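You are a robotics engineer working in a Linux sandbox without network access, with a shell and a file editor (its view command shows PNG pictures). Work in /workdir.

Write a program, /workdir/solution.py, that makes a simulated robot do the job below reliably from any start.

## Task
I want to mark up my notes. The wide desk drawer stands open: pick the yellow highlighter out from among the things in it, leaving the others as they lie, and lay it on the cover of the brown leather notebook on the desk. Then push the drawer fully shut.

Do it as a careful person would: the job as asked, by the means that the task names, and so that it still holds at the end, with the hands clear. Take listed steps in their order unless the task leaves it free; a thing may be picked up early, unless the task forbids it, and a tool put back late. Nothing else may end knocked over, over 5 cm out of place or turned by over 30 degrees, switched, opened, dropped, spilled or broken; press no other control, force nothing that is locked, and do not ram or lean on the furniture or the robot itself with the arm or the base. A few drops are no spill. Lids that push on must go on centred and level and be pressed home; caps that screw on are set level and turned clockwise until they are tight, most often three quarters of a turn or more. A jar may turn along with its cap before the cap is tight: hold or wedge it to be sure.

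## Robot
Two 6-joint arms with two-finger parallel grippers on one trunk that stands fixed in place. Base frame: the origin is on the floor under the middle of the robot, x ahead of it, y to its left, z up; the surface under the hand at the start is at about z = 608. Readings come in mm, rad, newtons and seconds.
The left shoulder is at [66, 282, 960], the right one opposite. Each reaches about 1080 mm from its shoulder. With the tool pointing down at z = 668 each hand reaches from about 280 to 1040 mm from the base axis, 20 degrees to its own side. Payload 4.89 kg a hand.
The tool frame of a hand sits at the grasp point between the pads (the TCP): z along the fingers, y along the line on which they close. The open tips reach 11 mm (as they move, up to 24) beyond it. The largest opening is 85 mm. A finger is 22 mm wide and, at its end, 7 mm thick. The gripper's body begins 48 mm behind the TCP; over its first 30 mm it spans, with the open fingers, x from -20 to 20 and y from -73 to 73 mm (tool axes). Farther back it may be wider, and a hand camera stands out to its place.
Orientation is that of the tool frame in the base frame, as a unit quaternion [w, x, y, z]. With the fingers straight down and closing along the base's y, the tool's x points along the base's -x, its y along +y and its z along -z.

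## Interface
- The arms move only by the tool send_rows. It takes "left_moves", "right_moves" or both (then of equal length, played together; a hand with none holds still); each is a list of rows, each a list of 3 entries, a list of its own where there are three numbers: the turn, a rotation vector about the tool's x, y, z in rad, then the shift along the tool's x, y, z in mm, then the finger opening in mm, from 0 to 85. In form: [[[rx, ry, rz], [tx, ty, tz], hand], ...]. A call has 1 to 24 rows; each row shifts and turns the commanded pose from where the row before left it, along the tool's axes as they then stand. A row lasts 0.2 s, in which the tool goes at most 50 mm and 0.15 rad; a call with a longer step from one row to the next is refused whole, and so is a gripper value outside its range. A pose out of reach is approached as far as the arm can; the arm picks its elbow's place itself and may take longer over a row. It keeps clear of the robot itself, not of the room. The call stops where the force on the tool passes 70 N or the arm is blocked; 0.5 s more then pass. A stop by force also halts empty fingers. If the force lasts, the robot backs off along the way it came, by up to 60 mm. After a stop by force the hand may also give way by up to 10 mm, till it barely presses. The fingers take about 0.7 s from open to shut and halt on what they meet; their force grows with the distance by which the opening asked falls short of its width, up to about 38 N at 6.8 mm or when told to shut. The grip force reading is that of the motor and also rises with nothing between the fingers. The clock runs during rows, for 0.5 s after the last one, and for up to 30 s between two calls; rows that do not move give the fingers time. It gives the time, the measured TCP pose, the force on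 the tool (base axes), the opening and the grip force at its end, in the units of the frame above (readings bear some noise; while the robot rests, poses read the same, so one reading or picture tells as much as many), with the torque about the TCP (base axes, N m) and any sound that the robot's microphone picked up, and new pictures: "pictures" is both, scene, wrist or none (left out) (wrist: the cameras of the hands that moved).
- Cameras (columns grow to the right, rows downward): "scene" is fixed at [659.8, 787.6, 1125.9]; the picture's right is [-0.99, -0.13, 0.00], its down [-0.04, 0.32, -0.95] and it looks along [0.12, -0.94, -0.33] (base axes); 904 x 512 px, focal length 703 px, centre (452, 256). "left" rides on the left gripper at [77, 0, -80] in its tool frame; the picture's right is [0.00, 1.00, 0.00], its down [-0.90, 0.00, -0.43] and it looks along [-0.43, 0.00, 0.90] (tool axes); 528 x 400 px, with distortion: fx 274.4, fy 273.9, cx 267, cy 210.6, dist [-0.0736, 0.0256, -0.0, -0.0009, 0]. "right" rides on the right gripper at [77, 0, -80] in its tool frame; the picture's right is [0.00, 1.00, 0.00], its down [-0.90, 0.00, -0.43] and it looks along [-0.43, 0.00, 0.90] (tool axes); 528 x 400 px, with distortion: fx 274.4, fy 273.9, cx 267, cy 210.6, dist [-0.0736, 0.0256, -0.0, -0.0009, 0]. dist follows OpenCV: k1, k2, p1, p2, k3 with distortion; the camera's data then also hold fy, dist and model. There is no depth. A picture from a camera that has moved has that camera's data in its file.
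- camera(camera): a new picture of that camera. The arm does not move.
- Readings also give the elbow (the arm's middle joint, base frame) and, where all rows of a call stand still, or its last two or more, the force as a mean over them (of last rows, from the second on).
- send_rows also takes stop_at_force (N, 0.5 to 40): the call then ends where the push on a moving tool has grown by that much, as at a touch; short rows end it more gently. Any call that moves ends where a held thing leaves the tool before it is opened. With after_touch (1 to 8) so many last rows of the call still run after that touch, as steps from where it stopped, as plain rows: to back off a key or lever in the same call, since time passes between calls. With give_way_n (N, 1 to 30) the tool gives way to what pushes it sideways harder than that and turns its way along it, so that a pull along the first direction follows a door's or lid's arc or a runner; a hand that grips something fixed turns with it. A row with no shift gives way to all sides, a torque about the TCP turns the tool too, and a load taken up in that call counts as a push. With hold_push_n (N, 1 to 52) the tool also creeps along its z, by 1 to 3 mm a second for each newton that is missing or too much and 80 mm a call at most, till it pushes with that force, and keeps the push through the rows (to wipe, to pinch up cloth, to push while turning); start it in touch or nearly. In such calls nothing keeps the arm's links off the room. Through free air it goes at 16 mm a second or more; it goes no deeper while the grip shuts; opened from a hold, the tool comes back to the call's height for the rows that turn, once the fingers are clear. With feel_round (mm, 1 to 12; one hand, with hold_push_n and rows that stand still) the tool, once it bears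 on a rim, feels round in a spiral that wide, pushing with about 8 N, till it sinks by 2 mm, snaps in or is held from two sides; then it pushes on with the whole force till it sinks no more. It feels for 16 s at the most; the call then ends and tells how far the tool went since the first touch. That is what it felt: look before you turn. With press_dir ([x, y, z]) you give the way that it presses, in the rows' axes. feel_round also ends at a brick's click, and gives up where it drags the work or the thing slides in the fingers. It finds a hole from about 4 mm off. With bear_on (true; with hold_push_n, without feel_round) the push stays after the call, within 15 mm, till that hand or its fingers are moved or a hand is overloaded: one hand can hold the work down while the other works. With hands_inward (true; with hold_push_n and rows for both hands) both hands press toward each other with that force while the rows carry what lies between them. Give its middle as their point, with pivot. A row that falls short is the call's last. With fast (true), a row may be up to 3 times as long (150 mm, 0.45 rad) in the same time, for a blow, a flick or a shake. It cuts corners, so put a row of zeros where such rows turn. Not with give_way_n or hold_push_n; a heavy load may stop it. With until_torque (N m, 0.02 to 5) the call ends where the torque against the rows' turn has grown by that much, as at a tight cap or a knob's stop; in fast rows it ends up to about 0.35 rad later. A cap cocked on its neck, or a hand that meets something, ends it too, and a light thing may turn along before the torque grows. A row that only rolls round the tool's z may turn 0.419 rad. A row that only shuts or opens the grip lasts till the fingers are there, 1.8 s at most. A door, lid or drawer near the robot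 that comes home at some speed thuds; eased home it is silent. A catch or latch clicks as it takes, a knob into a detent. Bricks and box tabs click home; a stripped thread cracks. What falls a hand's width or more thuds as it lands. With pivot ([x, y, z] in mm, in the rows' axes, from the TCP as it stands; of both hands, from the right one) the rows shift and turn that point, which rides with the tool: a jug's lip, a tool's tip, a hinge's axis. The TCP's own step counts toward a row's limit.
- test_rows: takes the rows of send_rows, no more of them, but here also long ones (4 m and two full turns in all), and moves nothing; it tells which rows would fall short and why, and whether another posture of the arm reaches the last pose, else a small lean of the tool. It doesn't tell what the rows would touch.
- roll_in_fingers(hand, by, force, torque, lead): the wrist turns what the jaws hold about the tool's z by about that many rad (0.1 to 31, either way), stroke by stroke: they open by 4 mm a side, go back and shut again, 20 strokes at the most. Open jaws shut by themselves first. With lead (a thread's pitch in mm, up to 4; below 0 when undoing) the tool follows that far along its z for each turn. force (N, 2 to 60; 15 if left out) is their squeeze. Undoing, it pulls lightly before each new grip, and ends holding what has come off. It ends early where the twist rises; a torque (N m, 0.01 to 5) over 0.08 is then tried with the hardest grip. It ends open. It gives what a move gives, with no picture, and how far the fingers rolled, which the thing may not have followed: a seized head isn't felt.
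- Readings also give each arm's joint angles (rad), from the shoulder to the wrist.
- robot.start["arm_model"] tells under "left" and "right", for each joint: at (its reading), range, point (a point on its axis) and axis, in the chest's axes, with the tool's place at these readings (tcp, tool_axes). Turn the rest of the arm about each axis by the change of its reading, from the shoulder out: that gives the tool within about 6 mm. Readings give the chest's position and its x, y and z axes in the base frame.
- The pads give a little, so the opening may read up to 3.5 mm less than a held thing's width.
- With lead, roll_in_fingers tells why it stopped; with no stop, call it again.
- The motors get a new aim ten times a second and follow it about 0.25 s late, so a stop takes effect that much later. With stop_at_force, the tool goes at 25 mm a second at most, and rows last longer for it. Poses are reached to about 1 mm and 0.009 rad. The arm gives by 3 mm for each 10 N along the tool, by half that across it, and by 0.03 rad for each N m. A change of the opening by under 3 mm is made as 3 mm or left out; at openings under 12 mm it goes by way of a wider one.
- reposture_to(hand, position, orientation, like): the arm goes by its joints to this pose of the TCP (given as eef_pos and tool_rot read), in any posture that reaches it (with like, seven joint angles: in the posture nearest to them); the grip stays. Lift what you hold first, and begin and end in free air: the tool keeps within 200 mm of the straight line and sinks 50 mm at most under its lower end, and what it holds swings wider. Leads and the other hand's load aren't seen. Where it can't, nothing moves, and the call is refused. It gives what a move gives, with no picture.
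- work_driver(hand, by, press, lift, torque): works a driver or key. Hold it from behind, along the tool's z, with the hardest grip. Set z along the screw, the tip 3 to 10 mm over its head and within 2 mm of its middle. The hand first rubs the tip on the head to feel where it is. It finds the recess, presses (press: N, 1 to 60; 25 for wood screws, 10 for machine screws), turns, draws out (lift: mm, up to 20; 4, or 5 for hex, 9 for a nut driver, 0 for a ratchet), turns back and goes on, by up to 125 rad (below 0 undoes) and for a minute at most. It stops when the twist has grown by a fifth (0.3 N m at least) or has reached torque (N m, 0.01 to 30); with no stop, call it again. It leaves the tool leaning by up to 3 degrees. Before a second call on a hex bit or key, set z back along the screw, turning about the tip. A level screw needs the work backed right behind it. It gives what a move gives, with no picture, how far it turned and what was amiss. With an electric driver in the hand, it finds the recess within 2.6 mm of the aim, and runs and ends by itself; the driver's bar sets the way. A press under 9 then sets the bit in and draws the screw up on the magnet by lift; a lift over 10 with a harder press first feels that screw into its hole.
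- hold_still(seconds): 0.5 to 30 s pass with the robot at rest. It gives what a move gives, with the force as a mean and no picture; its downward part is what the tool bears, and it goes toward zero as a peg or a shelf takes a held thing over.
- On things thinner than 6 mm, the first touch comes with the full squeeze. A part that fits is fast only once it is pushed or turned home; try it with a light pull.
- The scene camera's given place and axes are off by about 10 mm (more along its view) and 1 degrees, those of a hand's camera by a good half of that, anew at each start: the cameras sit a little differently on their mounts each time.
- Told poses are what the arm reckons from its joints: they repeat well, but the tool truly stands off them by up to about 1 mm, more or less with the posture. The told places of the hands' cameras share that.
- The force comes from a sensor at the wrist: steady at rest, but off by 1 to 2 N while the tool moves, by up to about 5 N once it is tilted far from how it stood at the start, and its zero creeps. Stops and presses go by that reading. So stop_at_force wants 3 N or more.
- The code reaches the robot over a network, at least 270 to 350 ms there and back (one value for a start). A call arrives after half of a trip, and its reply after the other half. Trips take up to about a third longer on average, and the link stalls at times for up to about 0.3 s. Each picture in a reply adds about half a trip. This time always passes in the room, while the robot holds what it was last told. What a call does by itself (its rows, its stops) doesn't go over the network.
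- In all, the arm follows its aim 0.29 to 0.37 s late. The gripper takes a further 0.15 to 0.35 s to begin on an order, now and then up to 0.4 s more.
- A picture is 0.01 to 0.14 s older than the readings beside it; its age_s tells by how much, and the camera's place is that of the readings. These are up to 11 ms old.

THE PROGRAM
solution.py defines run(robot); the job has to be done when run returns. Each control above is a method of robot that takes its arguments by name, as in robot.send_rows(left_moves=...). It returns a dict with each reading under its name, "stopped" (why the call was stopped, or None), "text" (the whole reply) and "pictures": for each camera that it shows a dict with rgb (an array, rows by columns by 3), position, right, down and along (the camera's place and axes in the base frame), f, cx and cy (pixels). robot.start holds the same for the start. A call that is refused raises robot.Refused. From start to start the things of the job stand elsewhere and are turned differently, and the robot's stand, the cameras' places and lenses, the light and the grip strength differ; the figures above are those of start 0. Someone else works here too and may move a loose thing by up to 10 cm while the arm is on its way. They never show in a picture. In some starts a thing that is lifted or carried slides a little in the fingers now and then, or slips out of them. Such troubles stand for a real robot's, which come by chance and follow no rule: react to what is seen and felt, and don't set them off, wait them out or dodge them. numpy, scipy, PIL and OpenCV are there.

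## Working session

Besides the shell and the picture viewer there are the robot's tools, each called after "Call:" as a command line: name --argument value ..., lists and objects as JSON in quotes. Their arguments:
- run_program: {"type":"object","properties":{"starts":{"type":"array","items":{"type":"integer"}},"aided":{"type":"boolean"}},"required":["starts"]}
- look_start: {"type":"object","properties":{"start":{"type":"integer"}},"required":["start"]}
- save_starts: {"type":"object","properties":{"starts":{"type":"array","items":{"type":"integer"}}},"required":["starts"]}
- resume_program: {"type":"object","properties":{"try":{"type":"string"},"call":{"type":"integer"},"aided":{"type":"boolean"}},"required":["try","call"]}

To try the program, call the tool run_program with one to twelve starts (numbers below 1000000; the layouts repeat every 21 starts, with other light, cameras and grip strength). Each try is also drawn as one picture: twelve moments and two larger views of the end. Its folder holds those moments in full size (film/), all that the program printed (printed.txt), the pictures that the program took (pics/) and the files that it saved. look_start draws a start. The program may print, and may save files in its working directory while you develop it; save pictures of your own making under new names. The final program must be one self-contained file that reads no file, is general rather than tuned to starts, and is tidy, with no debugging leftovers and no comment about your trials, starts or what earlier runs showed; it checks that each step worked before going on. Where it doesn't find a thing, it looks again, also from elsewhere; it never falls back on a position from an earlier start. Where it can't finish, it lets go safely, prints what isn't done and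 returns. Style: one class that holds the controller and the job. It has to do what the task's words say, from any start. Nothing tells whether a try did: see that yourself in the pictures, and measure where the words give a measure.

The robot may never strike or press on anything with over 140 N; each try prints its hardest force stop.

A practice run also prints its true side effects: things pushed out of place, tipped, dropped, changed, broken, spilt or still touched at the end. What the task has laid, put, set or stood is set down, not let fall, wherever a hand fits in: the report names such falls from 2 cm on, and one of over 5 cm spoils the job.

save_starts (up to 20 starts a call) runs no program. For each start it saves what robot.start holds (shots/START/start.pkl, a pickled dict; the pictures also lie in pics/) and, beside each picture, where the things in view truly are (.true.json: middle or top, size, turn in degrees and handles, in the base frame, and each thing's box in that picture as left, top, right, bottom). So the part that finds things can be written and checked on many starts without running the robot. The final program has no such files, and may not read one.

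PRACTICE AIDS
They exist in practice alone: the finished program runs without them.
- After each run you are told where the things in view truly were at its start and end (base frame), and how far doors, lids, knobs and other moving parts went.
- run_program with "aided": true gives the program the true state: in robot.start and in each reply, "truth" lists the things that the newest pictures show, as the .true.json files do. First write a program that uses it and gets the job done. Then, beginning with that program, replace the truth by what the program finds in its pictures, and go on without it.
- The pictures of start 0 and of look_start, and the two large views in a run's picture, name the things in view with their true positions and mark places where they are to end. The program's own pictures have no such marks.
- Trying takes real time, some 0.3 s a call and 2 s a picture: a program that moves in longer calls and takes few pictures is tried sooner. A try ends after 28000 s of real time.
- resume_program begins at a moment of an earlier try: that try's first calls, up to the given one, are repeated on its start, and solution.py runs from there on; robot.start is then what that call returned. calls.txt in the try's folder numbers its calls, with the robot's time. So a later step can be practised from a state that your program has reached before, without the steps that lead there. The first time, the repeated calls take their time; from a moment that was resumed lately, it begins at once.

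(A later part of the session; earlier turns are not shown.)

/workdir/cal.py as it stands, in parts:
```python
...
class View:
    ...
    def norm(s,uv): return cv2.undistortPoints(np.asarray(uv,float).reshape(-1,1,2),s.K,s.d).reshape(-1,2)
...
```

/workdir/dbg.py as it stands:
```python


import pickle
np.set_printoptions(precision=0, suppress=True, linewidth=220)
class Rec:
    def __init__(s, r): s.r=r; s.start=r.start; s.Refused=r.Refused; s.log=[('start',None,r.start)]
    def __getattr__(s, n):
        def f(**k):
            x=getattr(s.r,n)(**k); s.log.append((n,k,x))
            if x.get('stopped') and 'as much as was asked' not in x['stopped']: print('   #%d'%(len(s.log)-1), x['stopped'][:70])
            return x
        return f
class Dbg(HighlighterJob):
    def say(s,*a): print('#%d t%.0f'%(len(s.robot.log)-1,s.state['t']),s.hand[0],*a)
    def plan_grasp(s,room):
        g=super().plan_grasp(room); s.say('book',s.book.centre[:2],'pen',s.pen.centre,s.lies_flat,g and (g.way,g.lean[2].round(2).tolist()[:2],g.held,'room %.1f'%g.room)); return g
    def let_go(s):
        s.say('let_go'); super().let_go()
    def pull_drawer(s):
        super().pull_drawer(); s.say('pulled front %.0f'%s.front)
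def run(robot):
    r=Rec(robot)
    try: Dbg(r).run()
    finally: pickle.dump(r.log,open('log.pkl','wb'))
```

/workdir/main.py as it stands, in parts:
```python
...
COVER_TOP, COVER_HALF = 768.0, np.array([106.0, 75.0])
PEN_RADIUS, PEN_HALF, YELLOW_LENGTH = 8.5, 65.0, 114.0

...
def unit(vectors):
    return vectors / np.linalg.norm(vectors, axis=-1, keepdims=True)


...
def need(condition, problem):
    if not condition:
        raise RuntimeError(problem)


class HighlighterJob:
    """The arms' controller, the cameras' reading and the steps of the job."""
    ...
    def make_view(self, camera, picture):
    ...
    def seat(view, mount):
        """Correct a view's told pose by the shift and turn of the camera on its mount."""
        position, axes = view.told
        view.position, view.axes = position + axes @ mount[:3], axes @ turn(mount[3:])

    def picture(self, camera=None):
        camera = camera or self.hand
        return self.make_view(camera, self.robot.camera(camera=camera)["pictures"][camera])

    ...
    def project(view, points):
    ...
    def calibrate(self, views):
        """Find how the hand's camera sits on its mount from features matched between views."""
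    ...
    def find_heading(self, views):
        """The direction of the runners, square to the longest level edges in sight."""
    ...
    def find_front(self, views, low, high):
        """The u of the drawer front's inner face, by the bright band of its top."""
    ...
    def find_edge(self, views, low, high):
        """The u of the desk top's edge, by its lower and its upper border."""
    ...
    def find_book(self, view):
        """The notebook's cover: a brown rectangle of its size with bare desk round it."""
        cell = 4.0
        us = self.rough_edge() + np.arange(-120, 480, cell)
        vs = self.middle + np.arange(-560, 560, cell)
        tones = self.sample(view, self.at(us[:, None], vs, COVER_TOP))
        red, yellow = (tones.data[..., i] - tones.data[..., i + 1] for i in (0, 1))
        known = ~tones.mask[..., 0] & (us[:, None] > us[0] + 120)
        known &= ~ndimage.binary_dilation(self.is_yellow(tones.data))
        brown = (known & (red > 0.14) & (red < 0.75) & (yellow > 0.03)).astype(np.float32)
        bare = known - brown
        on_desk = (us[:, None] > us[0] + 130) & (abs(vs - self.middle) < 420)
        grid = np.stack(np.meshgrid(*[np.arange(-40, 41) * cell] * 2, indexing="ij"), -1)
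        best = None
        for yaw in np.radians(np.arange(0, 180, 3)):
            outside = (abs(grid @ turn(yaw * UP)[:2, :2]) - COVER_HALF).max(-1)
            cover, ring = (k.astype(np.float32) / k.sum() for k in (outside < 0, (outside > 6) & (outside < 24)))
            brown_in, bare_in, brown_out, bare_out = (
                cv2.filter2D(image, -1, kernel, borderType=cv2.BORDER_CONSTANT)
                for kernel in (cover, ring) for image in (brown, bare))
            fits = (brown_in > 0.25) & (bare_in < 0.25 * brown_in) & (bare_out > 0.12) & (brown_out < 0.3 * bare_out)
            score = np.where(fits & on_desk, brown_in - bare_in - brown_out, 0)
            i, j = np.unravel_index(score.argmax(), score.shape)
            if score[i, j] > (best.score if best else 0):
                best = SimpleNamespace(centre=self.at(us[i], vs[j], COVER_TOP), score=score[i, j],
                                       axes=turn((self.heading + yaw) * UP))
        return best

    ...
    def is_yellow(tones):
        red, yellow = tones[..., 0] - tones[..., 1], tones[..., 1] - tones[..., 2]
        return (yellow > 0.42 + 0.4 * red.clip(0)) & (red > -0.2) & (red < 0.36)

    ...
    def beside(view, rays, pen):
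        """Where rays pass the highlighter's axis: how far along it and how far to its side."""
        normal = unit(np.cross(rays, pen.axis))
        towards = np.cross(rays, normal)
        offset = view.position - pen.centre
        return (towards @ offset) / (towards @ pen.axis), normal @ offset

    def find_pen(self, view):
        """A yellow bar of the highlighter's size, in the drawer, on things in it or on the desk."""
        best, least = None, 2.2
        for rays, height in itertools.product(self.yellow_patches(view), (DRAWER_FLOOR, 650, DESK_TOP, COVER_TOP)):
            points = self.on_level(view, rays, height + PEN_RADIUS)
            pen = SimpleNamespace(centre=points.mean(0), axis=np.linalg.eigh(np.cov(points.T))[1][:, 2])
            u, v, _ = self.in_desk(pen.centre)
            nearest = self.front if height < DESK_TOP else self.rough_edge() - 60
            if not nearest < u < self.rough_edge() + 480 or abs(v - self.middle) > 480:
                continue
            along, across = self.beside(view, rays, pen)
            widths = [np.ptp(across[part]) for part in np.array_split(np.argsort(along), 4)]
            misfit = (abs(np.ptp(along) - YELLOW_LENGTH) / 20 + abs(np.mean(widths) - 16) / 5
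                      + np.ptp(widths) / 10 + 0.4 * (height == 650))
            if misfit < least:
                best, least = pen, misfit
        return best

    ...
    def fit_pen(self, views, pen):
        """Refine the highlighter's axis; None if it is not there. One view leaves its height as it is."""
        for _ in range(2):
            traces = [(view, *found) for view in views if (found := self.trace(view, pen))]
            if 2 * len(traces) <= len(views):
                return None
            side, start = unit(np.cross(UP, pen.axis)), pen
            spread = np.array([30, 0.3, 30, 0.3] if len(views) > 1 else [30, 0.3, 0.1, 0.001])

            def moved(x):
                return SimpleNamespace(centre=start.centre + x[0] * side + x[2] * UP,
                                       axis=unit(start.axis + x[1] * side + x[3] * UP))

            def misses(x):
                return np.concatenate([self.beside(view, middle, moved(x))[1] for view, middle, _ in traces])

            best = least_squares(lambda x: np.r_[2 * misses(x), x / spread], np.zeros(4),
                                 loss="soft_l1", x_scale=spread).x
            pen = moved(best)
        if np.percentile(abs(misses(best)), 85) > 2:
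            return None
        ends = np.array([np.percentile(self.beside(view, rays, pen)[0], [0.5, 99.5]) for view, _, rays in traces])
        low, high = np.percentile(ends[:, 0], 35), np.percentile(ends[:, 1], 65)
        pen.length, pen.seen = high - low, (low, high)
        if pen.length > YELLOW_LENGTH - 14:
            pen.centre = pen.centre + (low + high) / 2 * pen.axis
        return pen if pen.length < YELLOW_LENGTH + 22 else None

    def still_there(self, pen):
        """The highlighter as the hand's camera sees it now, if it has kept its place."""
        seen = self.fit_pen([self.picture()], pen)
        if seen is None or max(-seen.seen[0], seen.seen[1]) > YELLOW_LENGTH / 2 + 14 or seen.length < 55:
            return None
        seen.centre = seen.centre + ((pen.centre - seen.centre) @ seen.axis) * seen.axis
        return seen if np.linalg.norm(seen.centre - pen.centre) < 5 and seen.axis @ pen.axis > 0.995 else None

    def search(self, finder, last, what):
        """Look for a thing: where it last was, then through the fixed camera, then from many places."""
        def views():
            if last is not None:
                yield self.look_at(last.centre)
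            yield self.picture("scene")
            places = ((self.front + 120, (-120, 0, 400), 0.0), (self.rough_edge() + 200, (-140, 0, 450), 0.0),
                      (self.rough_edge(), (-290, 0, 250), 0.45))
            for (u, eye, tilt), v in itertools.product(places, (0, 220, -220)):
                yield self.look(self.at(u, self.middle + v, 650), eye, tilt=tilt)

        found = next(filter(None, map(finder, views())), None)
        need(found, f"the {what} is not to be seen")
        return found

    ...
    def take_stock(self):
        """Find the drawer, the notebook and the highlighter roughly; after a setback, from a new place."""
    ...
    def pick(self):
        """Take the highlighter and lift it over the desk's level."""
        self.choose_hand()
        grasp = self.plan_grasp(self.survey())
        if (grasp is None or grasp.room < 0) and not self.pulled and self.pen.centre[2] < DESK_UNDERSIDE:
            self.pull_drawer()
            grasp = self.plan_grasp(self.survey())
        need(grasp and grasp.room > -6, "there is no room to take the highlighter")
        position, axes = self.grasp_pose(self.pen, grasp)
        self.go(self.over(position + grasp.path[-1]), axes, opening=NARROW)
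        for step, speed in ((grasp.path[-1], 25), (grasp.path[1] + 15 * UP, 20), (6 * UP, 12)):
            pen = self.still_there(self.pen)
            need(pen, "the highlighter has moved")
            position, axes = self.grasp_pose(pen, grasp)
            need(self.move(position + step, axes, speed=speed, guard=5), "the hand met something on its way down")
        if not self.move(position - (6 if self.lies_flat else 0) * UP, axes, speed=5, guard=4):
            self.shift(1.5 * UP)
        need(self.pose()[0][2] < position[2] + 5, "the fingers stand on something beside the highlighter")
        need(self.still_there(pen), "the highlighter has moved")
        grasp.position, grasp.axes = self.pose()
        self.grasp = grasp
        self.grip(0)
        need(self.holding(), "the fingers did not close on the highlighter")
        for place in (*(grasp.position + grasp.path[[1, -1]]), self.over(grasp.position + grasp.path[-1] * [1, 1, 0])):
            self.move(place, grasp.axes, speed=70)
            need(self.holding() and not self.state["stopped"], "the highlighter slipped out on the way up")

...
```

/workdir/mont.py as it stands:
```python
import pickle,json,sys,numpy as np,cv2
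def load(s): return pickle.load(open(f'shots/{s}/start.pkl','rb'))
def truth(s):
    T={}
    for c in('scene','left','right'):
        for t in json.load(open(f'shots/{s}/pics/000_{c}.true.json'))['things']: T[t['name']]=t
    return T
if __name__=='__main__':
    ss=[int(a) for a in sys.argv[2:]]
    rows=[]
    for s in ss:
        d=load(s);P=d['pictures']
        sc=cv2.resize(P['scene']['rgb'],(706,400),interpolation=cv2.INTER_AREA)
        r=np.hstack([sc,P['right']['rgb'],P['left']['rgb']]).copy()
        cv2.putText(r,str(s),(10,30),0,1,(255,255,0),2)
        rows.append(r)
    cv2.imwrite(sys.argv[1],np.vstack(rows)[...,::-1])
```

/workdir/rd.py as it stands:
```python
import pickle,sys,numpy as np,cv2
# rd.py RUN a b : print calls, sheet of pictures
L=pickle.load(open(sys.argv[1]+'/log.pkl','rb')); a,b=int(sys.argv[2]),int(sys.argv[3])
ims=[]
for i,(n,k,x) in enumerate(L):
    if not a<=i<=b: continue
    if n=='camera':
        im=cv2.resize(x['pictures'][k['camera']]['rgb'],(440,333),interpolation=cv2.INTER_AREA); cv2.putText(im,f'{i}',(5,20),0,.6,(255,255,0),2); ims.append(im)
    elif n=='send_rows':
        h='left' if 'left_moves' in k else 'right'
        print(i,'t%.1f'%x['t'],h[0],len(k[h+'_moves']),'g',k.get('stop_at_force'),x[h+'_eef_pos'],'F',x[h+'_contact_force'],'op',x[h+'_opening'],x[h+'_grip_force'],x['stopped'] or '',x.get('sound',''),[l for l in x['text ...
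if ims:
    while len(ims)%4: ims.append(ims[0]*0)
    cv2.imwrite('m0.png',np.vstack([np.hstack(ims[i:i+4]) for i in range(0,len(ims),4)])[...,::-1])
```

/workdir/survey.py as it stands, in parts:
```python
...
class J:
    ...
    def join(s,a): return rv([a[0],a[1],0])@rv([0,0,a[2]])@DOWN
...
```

```bash
cd /workdir && python3 rd.py runs/008_start9 26 39 | cut -c1-130; cp m0.png m1.png; python3 rd.py runs/008_start10 28 62 | cut -c1-130; python3 -c "
import cv2,numpy as np
cv2.imwrite('m0.png',np.vstack([cv2.imread('m1.png'),cv2.imread('m0.png')]))"
```

```text
28 t47.1 l 4 g None [840.2, -3.7, 829.4] F [2.2, 0.2, -0.9] op 26.0 0.0   
30 t53.4 l 24 g 5 [840.3, -3.4, 711.1] F [1.8, 0.2, -0.6] op 26.0 0.1   
31 t54.7 l 1 g 5 [840.4, -3.3, 705.7] F [2.0, 0.5, -0.1] op 26.0 0.0   
33 t58.5 l 11 g 5 [861.4, -4.0, 669.8] F [2.7, 0.5, -0.4] op 26.0 0.0   
35 t62.7 l 13 g 5 [872.1, -3.3, 640.0] F [2.1, 1.2, -0.7] op 26.0 0.0   
36 t65.7 l 12 g 4 [872.1, -4.3, 634.2] F [2.1, 0.5, 0.0] op 26.0 0.1 stopped in row 11 (left hand): the force on the tool changed 
37 t66.8 l 1 g None [872.0, -4.3, 635.1] F [1.5, 0.3, -0.4] op 26.0 0.0   
39 t70.9 l 12 g None [872.3, -4.3, 820.3] F [1.6, 1.3, -1.8] op 26.0 0.1   
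28 t48.3 l 24 g None [723.9, -52.7, 829.2] F [0.0, 0.0, -0.2] op 26.5 0.0   
29 t49.7 l 2 g None [723.8, -52.7, 829.6] F [0.2, 0.0, -0.6] op 26.5 0.1   
31 t56.0 l 24 g 5 [721.6, -50.3, 712.5] F [-0.2, 0.0, -0.2] op 26.5 0.0   
32 t57.2 l 1 g 5 [721.8, -50.4, 707.6] F [0.1, 0.0, -0.3] op 26.5 0.0   
34 t60.7 l 10 g 5 [723.5, -51.9, 671.4] F [0.0, -0.3, -0.3] op 26.5 0.1   
36 t64.8 l 13 g 5 [723.4, -52.5, 642.3] F [0.0, -0.3, -0.2] op 26.5 0.0   
37 t68.0 l 12 g 4 [723.4, -53.7, 635.4] F [-0.5, 0.4, 0.4] op 26.5 0.1 stopped in row 12 (left hand): the force on the tool change
38 t69.2 l 1 g None [723.3, -52.5, 636.4] F [-0.2, -0.2, -0.4] op 26.5 0.1   
40 t71.3 l 1 g None [723.3, -52.5, 636.5] F [0.0, -0.1, -0.5] op 16.0 36.7   
41 t72.8 l 2 g None [723.5, -52.8, 656.4] F [0.4, -0.1, -0.6] op 16.0 37.0   
42 t74.6 l 4 g None [723.0, -52.6, 706.8] F [0.4, -0.2, -0.9] op 16.0 36.6   
43 t77.4 l 9 g None [723.2, -52.5, 829.3] F [-0.1, -0.2, -0.7] op 16.0 36.9   
45 t81.2 l 11 g None [900.2, 50.3, 835.1] F [-0.1, 0.2, -0.6] op 16.0 36.4   
47 t83.9 l 3 g None [874.4, 82.6, 834.1] F [-0.1, -0.4, -0.9] op 16.0 37.0   
49 t87.3 l 7 g 12 [875.2, 81.7, 802.5] F [-0.2, 0.3, -1.2] op 16.0 37.0   
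50 t90.1 l 12 g 5 [875.0, 82.8, 796.6] F [-0.1, -0.5, 1.1] op 16.0 37.3 stopped in row 10 (left hand): the force on the tool chang
51 t91.7 l 1 g None [875.0, 82.8, 796.6] F [-0.4, -0.6, -0.1] op 32.4 0.2   
52 t93.7 l 5 g None [875.0, 82.8, 831.6] F [-0.1, 0.0, -1.1] op 32.4 0.0   
54 t99.8 l 24 g None [833.0, 87.3, 992.5] F [-0.1, 0.3, 0.4] op 85.0 0.0   
55 t101.0 l 1 g None [830.9, 87.4, 998.6] F [0.1, 0.1, -0.1] op 85.0 0.0   
58 t105.3 l 10 g None [594.5, -41.2, 921.7] F [0.2, 0.0, 0.2] op 85.0 0.0   
61 t108.8 l 8 g None [532.8, -78.2, 833.7] F [0.8, -1.1, -2.3] op 0.0 21.1   
62 t114.6 l 24 g 8 [533.0, -78.1, 716.2] F [0.4, -1.2, -1.8] op 0.0 21.1   
```

View /workdir/m0.png

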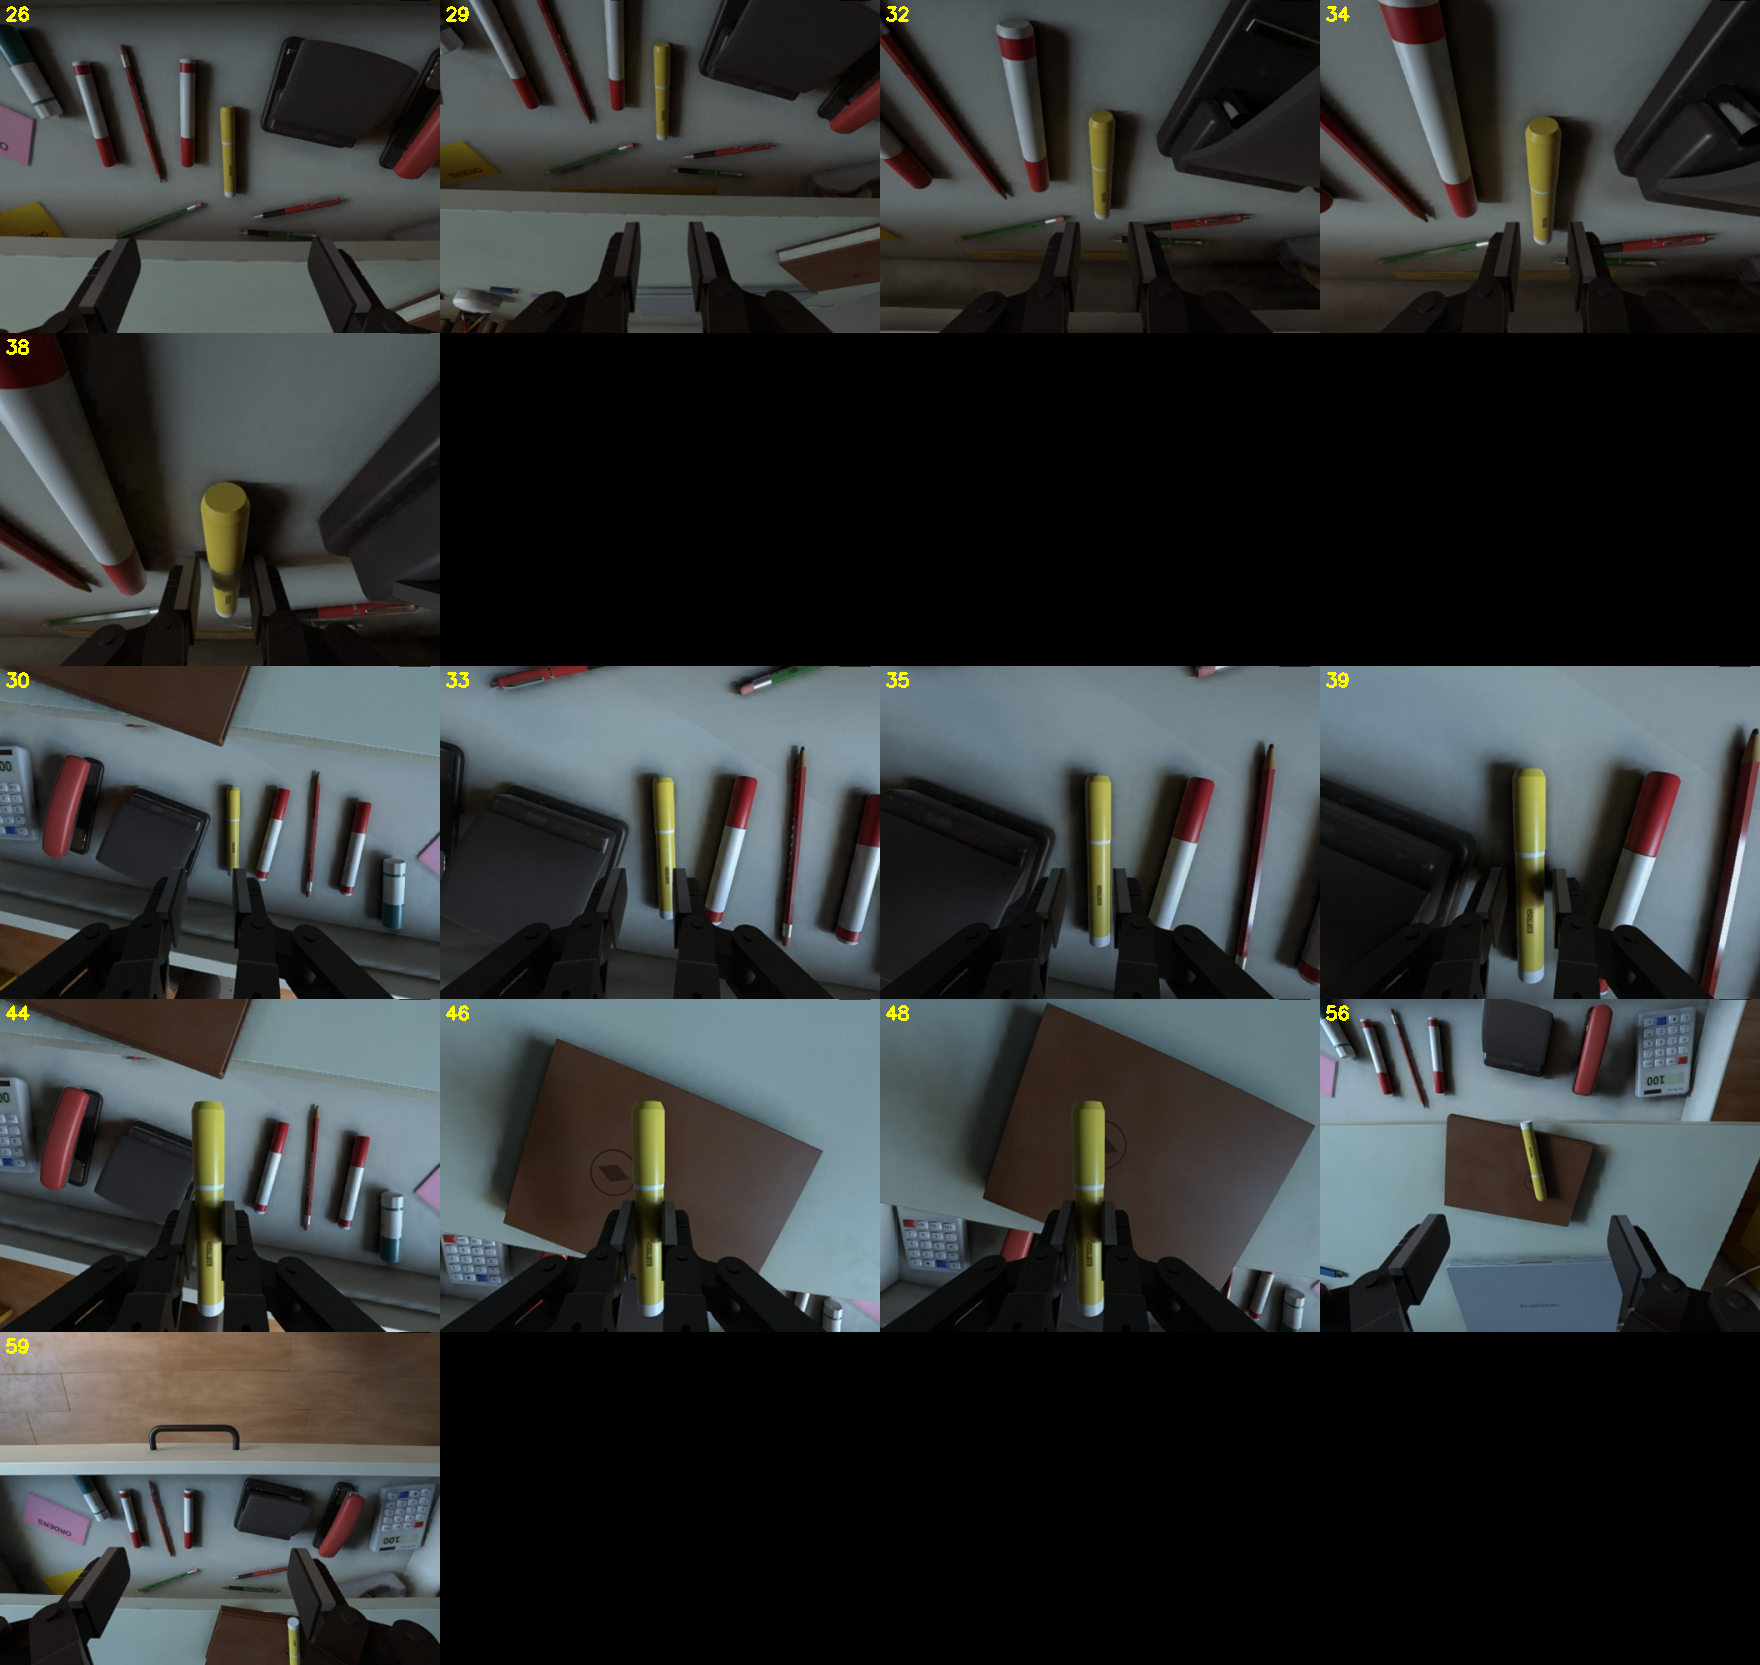

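```bash
cd /workdir && cat > col2.py <<'EOF'
import pickle,cv2,numpy as np,glob,sys
rows=[]
for run,idx in (('008_start10',(46,56)),('008_start5',None),('008_start7',None),('008_start8',None),('008_start3',None),('006_start0',None),('006_start1',None),('006_start2',None)):
    L=pickle.load(open(f'runs/{run}/log.pkl','rb'))
    cams=[i for i,x in enumerate(L) if x[0]=='camera']
    if idx is None:
        rel=[i for i,x in enumerate(L) if x[0]=='send_rows' and list(x[1].values())[0][0][2]==32][0]
        idx=([c for c in cams if c<rel][-1],[c for c in cams if c>rel][0])
    r=[]
    for i in idx:
        im=L[i][2]['pictures'][L[i][1]['camera']]['rgb']
        t=np.log(cv2.GaussianBlur(im.astype(np.float32),(0,0),1.5)+4); red=t[...,0]-t[...,1]; ye=t[...,1]-t[...,2]
        c=cv2.applyColorMap(np.clip((red+.3)/.9*255,0,255).astype(np.uint8),cv2.COLORMAP_JET)
        for y in range(30,330,60):
            for x in range(20,500,85): cv2.putText(c,'%.0f/%.0f'%(100*red[y,x],100*ye[y,x]),(x-15,y),0,.55,(0,0,0),1)
        r.append(cv2.resize(c,(440,333)))
    rows.append(np.hstack(r))
cv2.imwrite('m0.png',np.vstack([np.hstack(rows[i:i+2]) for i in range(0,8,2)]))
EOF
python3 col2.py
```

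```text
(no output)
```

View /workdir/m0.png

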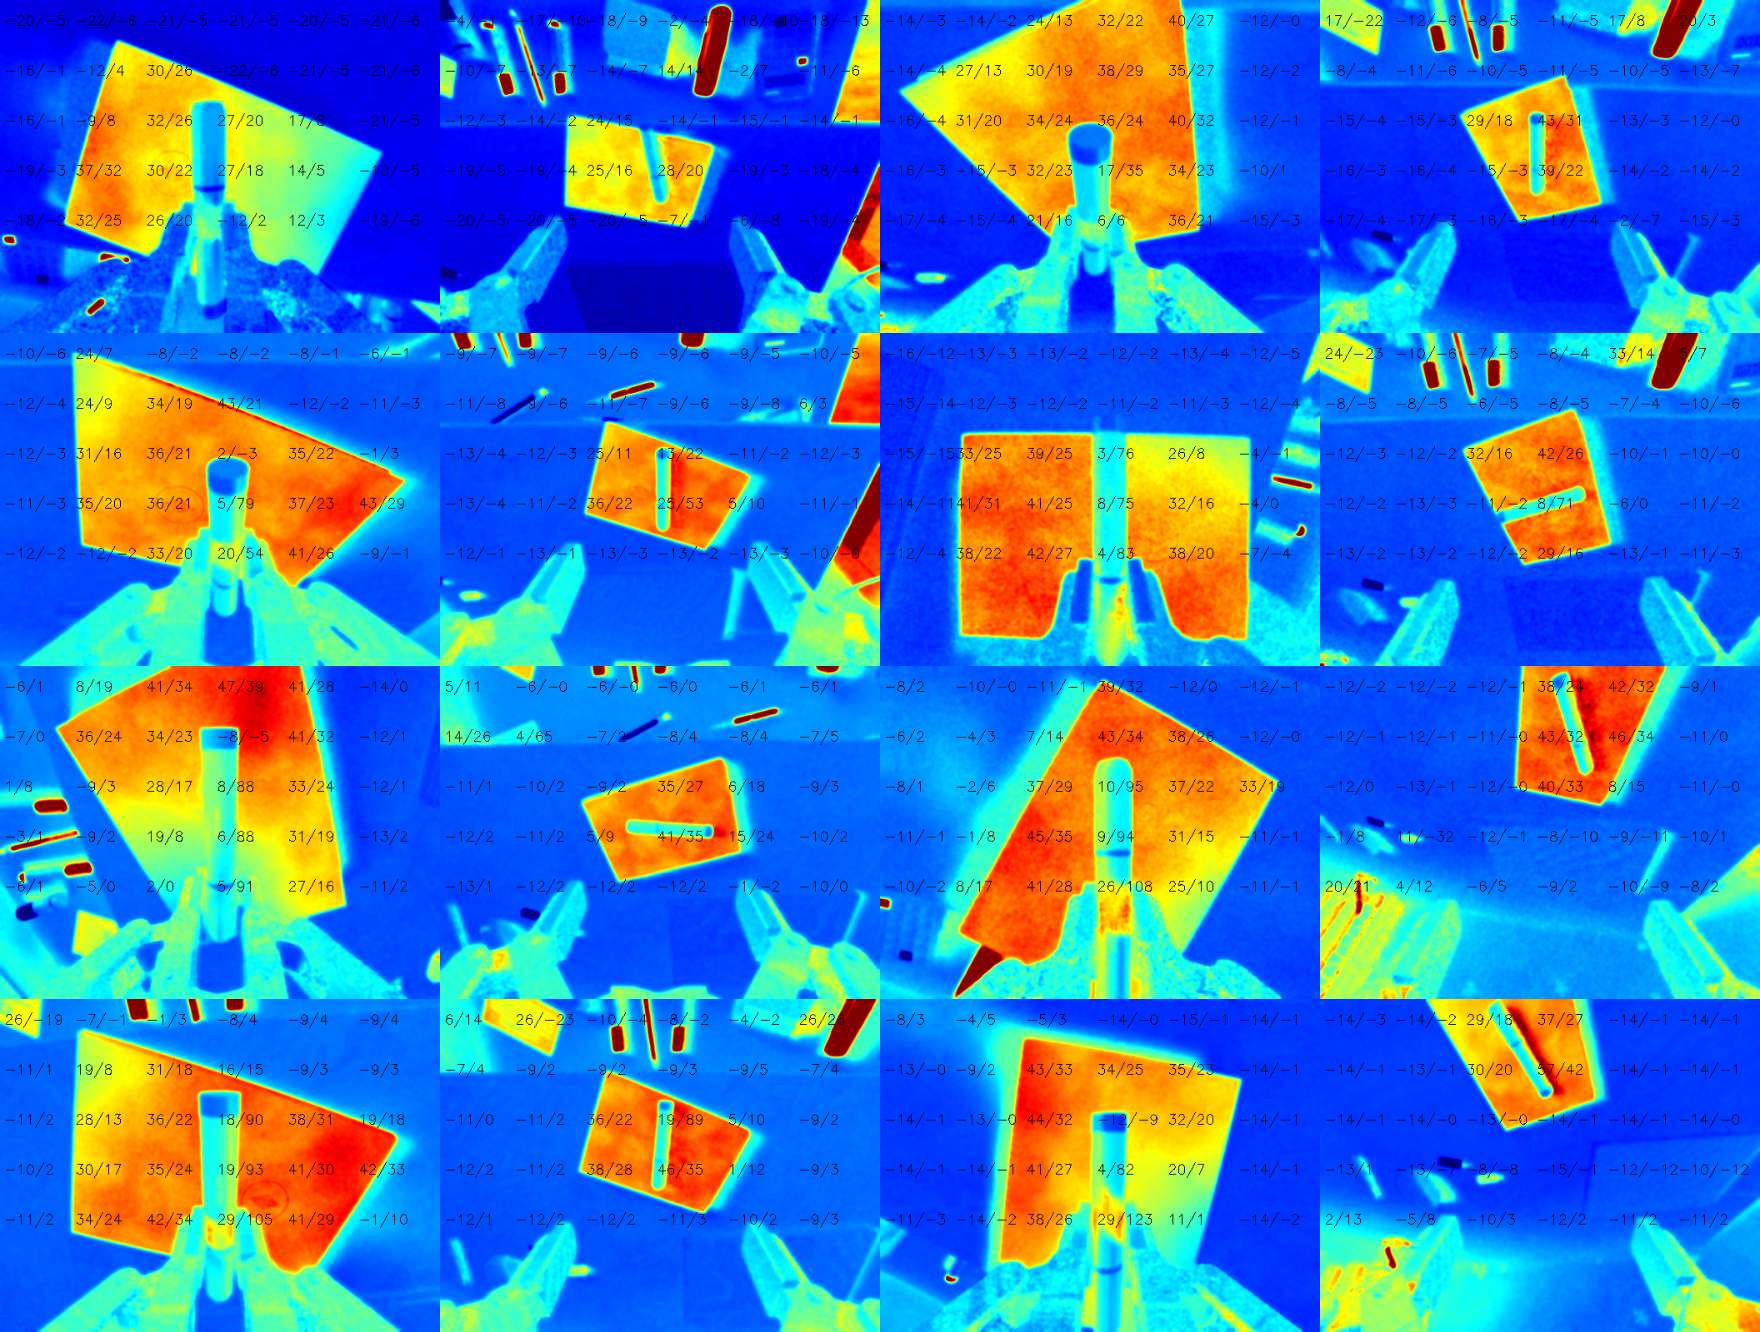

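```bash
cd /workdir && ls runs/008_start9 && python3 - <<'EOF'
s=open('main.py').read()
def between(a,b,new):
    global s
    i=s.index(a); j=s.index(b,i); s=s[:i]+new+s[j:]
def rep(a,b):
    global s
    assert s.count(a)==1,(s.count(a),a); s=s.replace(a,b)
rep('''        brown = (known & (red > 0.14) & (red < 0.75) & (yellow > 0.03)).astype(np.float32)
''','''        if not known.any():
            return None
        warmth = red - 0.7 * yellow
        warmth = (warmth - np.percentile(warmth[known], 25) - 0.1) / 0.1
        brown = warmth.clip(0, 1).astype(np.float32) * (known & (red < 0.75) & (yellow > -0.1))
''')
rep('''    def find_pen(self, view):''','''    def extent(self, view, rays, pen):
        """Where the yellow part begins and ends along the axis, allowing for a slanting view of its ends."""
        along, slant = self.beside(view, rays, pen)[0], abs(rays @ pen.axis)
        overlap = 0.8 * PEN_RADIUS * slant / np.sqrt(1.001 - slant ** 2)
        return np.percentile(along + overlap, 0.3), np.percentile(along - overlap, 99.7)

    def shows(self, view, pen):
        """Whether the picture is yellow along the middle part of the highlighter's axis."""
        pixels = self.project(view, pen.centre + np.linspace(-45, 45, 31)[None, :, None] * pen.axis)
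        return self.is_yellow(cv2.remap(view.tones, pixels.astype(np.float32), None, cv2.INTER_LINEAR)).mean() > 0.4

    def find_pen(self, view):''')
rep("ends = np.array([np.percentile(self.beside(view, rays, pen)[0], [0.5, 99.5]) for view, _, rays in traces])",
    "ends = np.array([self.extent(view, rays, pen) for view, _, rays in traces])")
between("    def still_there","    def search",'''    def still_there(self, pen):
        """The highlighter as the hand's camera sees it now, if it has kept its place."""
        view = self.picture()
        seen = self.fit_pen([view], pen)
        if seen is None or seen.length < 55:
            return pen if self.shows(view, pen) else None
        slid = max(-seen.seen[0], seen.seen[1]) - YELLOW_LENGTH / 2
        seen.centre = seen.centre + ((pen.centre - seen.centre) @ seen.axis) * seen.axis
        kept = slid < 16 and np.linalg.norm(seen.centre - pen.centre) < 5 and seen.axis @ pen.axis > 0.995
        return seen if kept else None

''')
rep('''        need(self.still_there(pen), "the highlighter has moved")
''','''        need(self.shows(self.picture(), pen), "the highlighter is not between the fingers")
''')
open('main.py','w').write(s)
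EOF
cat > ev.py <<'EOF'
import main,pickle,glob,sys,numpy as np,re
from types import SimpleNamespace as NS
from mont import truth
np.set_printoptions(precision=0,suppress=True,linewidth=200)
def setup(run):
    L=pickle.load(open(run+'/log.pkl','rb')); s=int(re.search(r'start(\d+)',run).group(1))
    j=main.HighlighterJob(NS(start=L[0][2])); j.choose_hand=lambda:None; j.search=lambda *a:None
    j.take_stock(); V=[]
    for i,(n,k,x) in enumerate(L):
        if n=='send_rows': j.state=x
        if n=='camera':
            v=j.make_view(k['camera'],x['pictures'][k['camera']]); v.i=i; v.cam=k['camera']; v.state=j.state; V.append(v)
    W=[v for v in V if v.cam!='scene']; j.hand=W[0].cam; j.calibrate(W[:8]); j.heading=j.find_heading(W[:8])
    for v in W: j.seat(v,j.mount[j.hand])
    j.front=j.find_front(W[1:8],j.front-35,j.front+35); j.edge=j.find_edge(W[:8],j.front+100,j.front+330)
    return j,V,s
if __name__=='__main__':
  for run in sys.argv[1:]:
    j,V,s=setup(run); T=truth(s%21); c=np.array(T['leather notebook']['centre'])
    out=[]
    for v in V[:26]:
        b=j.find_book(v)
        if b: out.append('%d:%.0f(%.1f)'%(v.i,np.linalg.norm((b.centre-c)[:2]),b.score))
    print(run[5:],' '.join(out))
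    p=T['highlighter']; pen=NS(centre=np.array(p['centre']),axis=np.array([np.cos(np.radians(p['yaw'])),np.sin(np.radians(p['yaw'])),0]))
    f=j.fit_pen(V[1:8],pen); f.centre[2]=616.5; f.axis=main.unit(f.axis*[1,1,0]); out=[]
    for v in V[8:12]:
        q=j.fit_pen([v],f); out.append((v.i,q and np.array(q.seen),bool(j.shows(v,f))))
    print('     len %.0f'%f.length,'along %.1f'%((f.centre-pen.centre)@pen.axis),out)
EOF
python3 ev.py runs/008_start* runs/006_start[012] runs/005_start4; python3 off2.py | grep -v true | cut -c1-100
```

```text
calls.txt
film
film.png
log.pkl
pics
printed.txt
solution.py
008_start10 5:2(1.0) 8:5(0.5) 46:4(0.6) 48:4(0.7) 56:2(0.8) 86:5(0.4) 89:2(0.8)
     len 109 along 3.3 [(30, array([-54.,  56.]), True), (33, array([-55.,  57.]), True), (35, array([-55.,  57.]), True), (39, array([-55.,  57.]), True)]
008_start3 5:2(1.0) 8:55(0.2) 36:2(1.0) 39:48(0.4) 76:3(0.6) 83:2(0.9) 114:6(0.7) 117:2(0.9)
     len 110 along 3.3 [(36, None, False), (39, None, False), (42, None, False), (45, None, False)]
008_start5 5:4(1.0) 8:7(0.9) 17:12(0.3) 20:16(0.3) 45:1(0.5) 52:4(0.8) 55:7(0.2) 80:4(0.6) 83:4(0.8)
     len 108 along 5.4 [(29, array([-52.,  52.]), True), (32, array([-49.,  50.]), True), (34, array([-49.,  49.]), True), (38, array([-47.,  50.]), True)]
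008_start7 5:5(1.0) 41:2(1.0) 72:5(1.0)
     len 109 along 4.3 [(29, array([-55.,  56.]), True), (32, array([-56.,  57.]), True), (34, None, False), (38, None, False)]
008_start8 5:3(1.0) 8:1(0.9) 45:1(0.5) 52:3(0.9) 79:11(0.4) 82:3(0.8)
     len 110 along 3.9 [(29, array([-56.,  56.]), True), (32, array([-56.,  56.]), True), (34, array([-56.,  56.]), True), (38, array([-56.,  57.]), True)]
008_start9 5:1(1.0) 29:54(0.3) 45:81(0.9) 69:51(0.3)
     len 112 along 3.5 [(29, array([-53.,  56.]), True), (32, array([-51.,  57.]), True), (34, array([-52.,  57.]), True), (38, array([-49.,  72.]), True)]
006_start0 4:4(0.9) 6:8(0.3) 35:2(0.5) 41:4(0.7) 70:17(0.4)
     len 108 along 4.9 [(21, array([-56.,  55.]), True), (23, array([-56.,  55.]), True), (25, array([-56.,  55.]), True), (29, array([-57.,  55.]), True)]
006_start1 4:1(1.0) 6:44(0.7) 34:1(0.6) 40:1(0.9) 42:20(0.3) 65:9(0.5)
     len 110 along 5.2 [(20, array([-56.,  55.]), True), (22, array([-55.,  54.]), True), (24, array([-55.,  55.]), True), (28, array([-54.,  54.]), True)]
006_start2 5:2(0.5) 35:2(0.4) 41:3(0.7) 71:9(0.3)
     len 108 along 4.8 [(19, array([-55.,  54.]), True), (21, array([-56.,  54.]), True), (23, array([-57.,  53.]), True), (25, array([-57.,  53.]), True)]
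005_start4 4:3(0.9) 6:17(0.8) 36:3(0.9) 38:17(0.7)
     len 108 along 5.0 [(20, array([-44.,  52.]), True), (22, array([-55.,  52.]), True), (24, array([-55.,  51.]), True), (28, array([-54.,  49.]), True)]
     [None, ([276.0, 180.0], 0.18), ([312.0, 176.0], 0.78)] [[124.0, 25.0, 616.0], [125.0, 40.0, 616
     [None, ([324.0, -44.0], 0.51), ([324.0, -96.0], 0.46)] [[125.0, 25.0, 616.0], [127.0, 38.0, 616
     [None, None, None] [[126.0, 27.0, 616.0], None, None]
     [([328.0, -16.0], 0.85), None, ([360.0, 56.0], 0.52)] [[186.0, 121.0, 616.0], None, [207.0, 163
     [None, None, ([312.0, -88.0], 0.8)] [[124.0, 27.0, 616.0], [127.0, 35.0, 616.0], [128.0, 2.0, 6
     [None, None, ([360.0, 68.0], 0.96)] [[175.0, 24.0, 616.0], [180.0, 24.0, 616.0], [209.0, 34.0, 
     [None, None, ([324.0, -64.0], 0.88)] [[115.0, 29.0, 616.0], [128.0, 28.0, 616.0], [165.0, 23.0,
     [([304.0, 212.0], 0.37), None, ([328.0, 192.0], 0.79)] [None, [127.0, 28.0, 616.0], None]
     [None, None, ([352.0, 40.0], 0.52)] [[91.0, 26.0, 616.0], [85.0, 35.0, 616.0], [82.0, 28.0, 616
     [None, None, ([364.0, 224.0], 0.96)] [[186.0, 0.0, 616.0], None, [194.0, 23.0, 616.0]]
     [None, ([300.0, 88.0], 0.37), ([272.0, 48.0], 0.64)] [[121.0, -7.0, 616.0], [126.0, -9.0, 616.0
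     [([292.0, -136.0], 0.86), None, ([284.0, -152.0], 0.88)] [[126.0, 29.0, 616.0], None, [122.0, 1
```

```bash
cd /workdir && sed -i 's/YELLOW_LENGTH = 8.5, 65.0, 114.0/YELLOW_LENGTH = 8.5, 65.0, 112.0/' main.py && cat main.py dbg.py > solution.py
```

```text
(no output)
```

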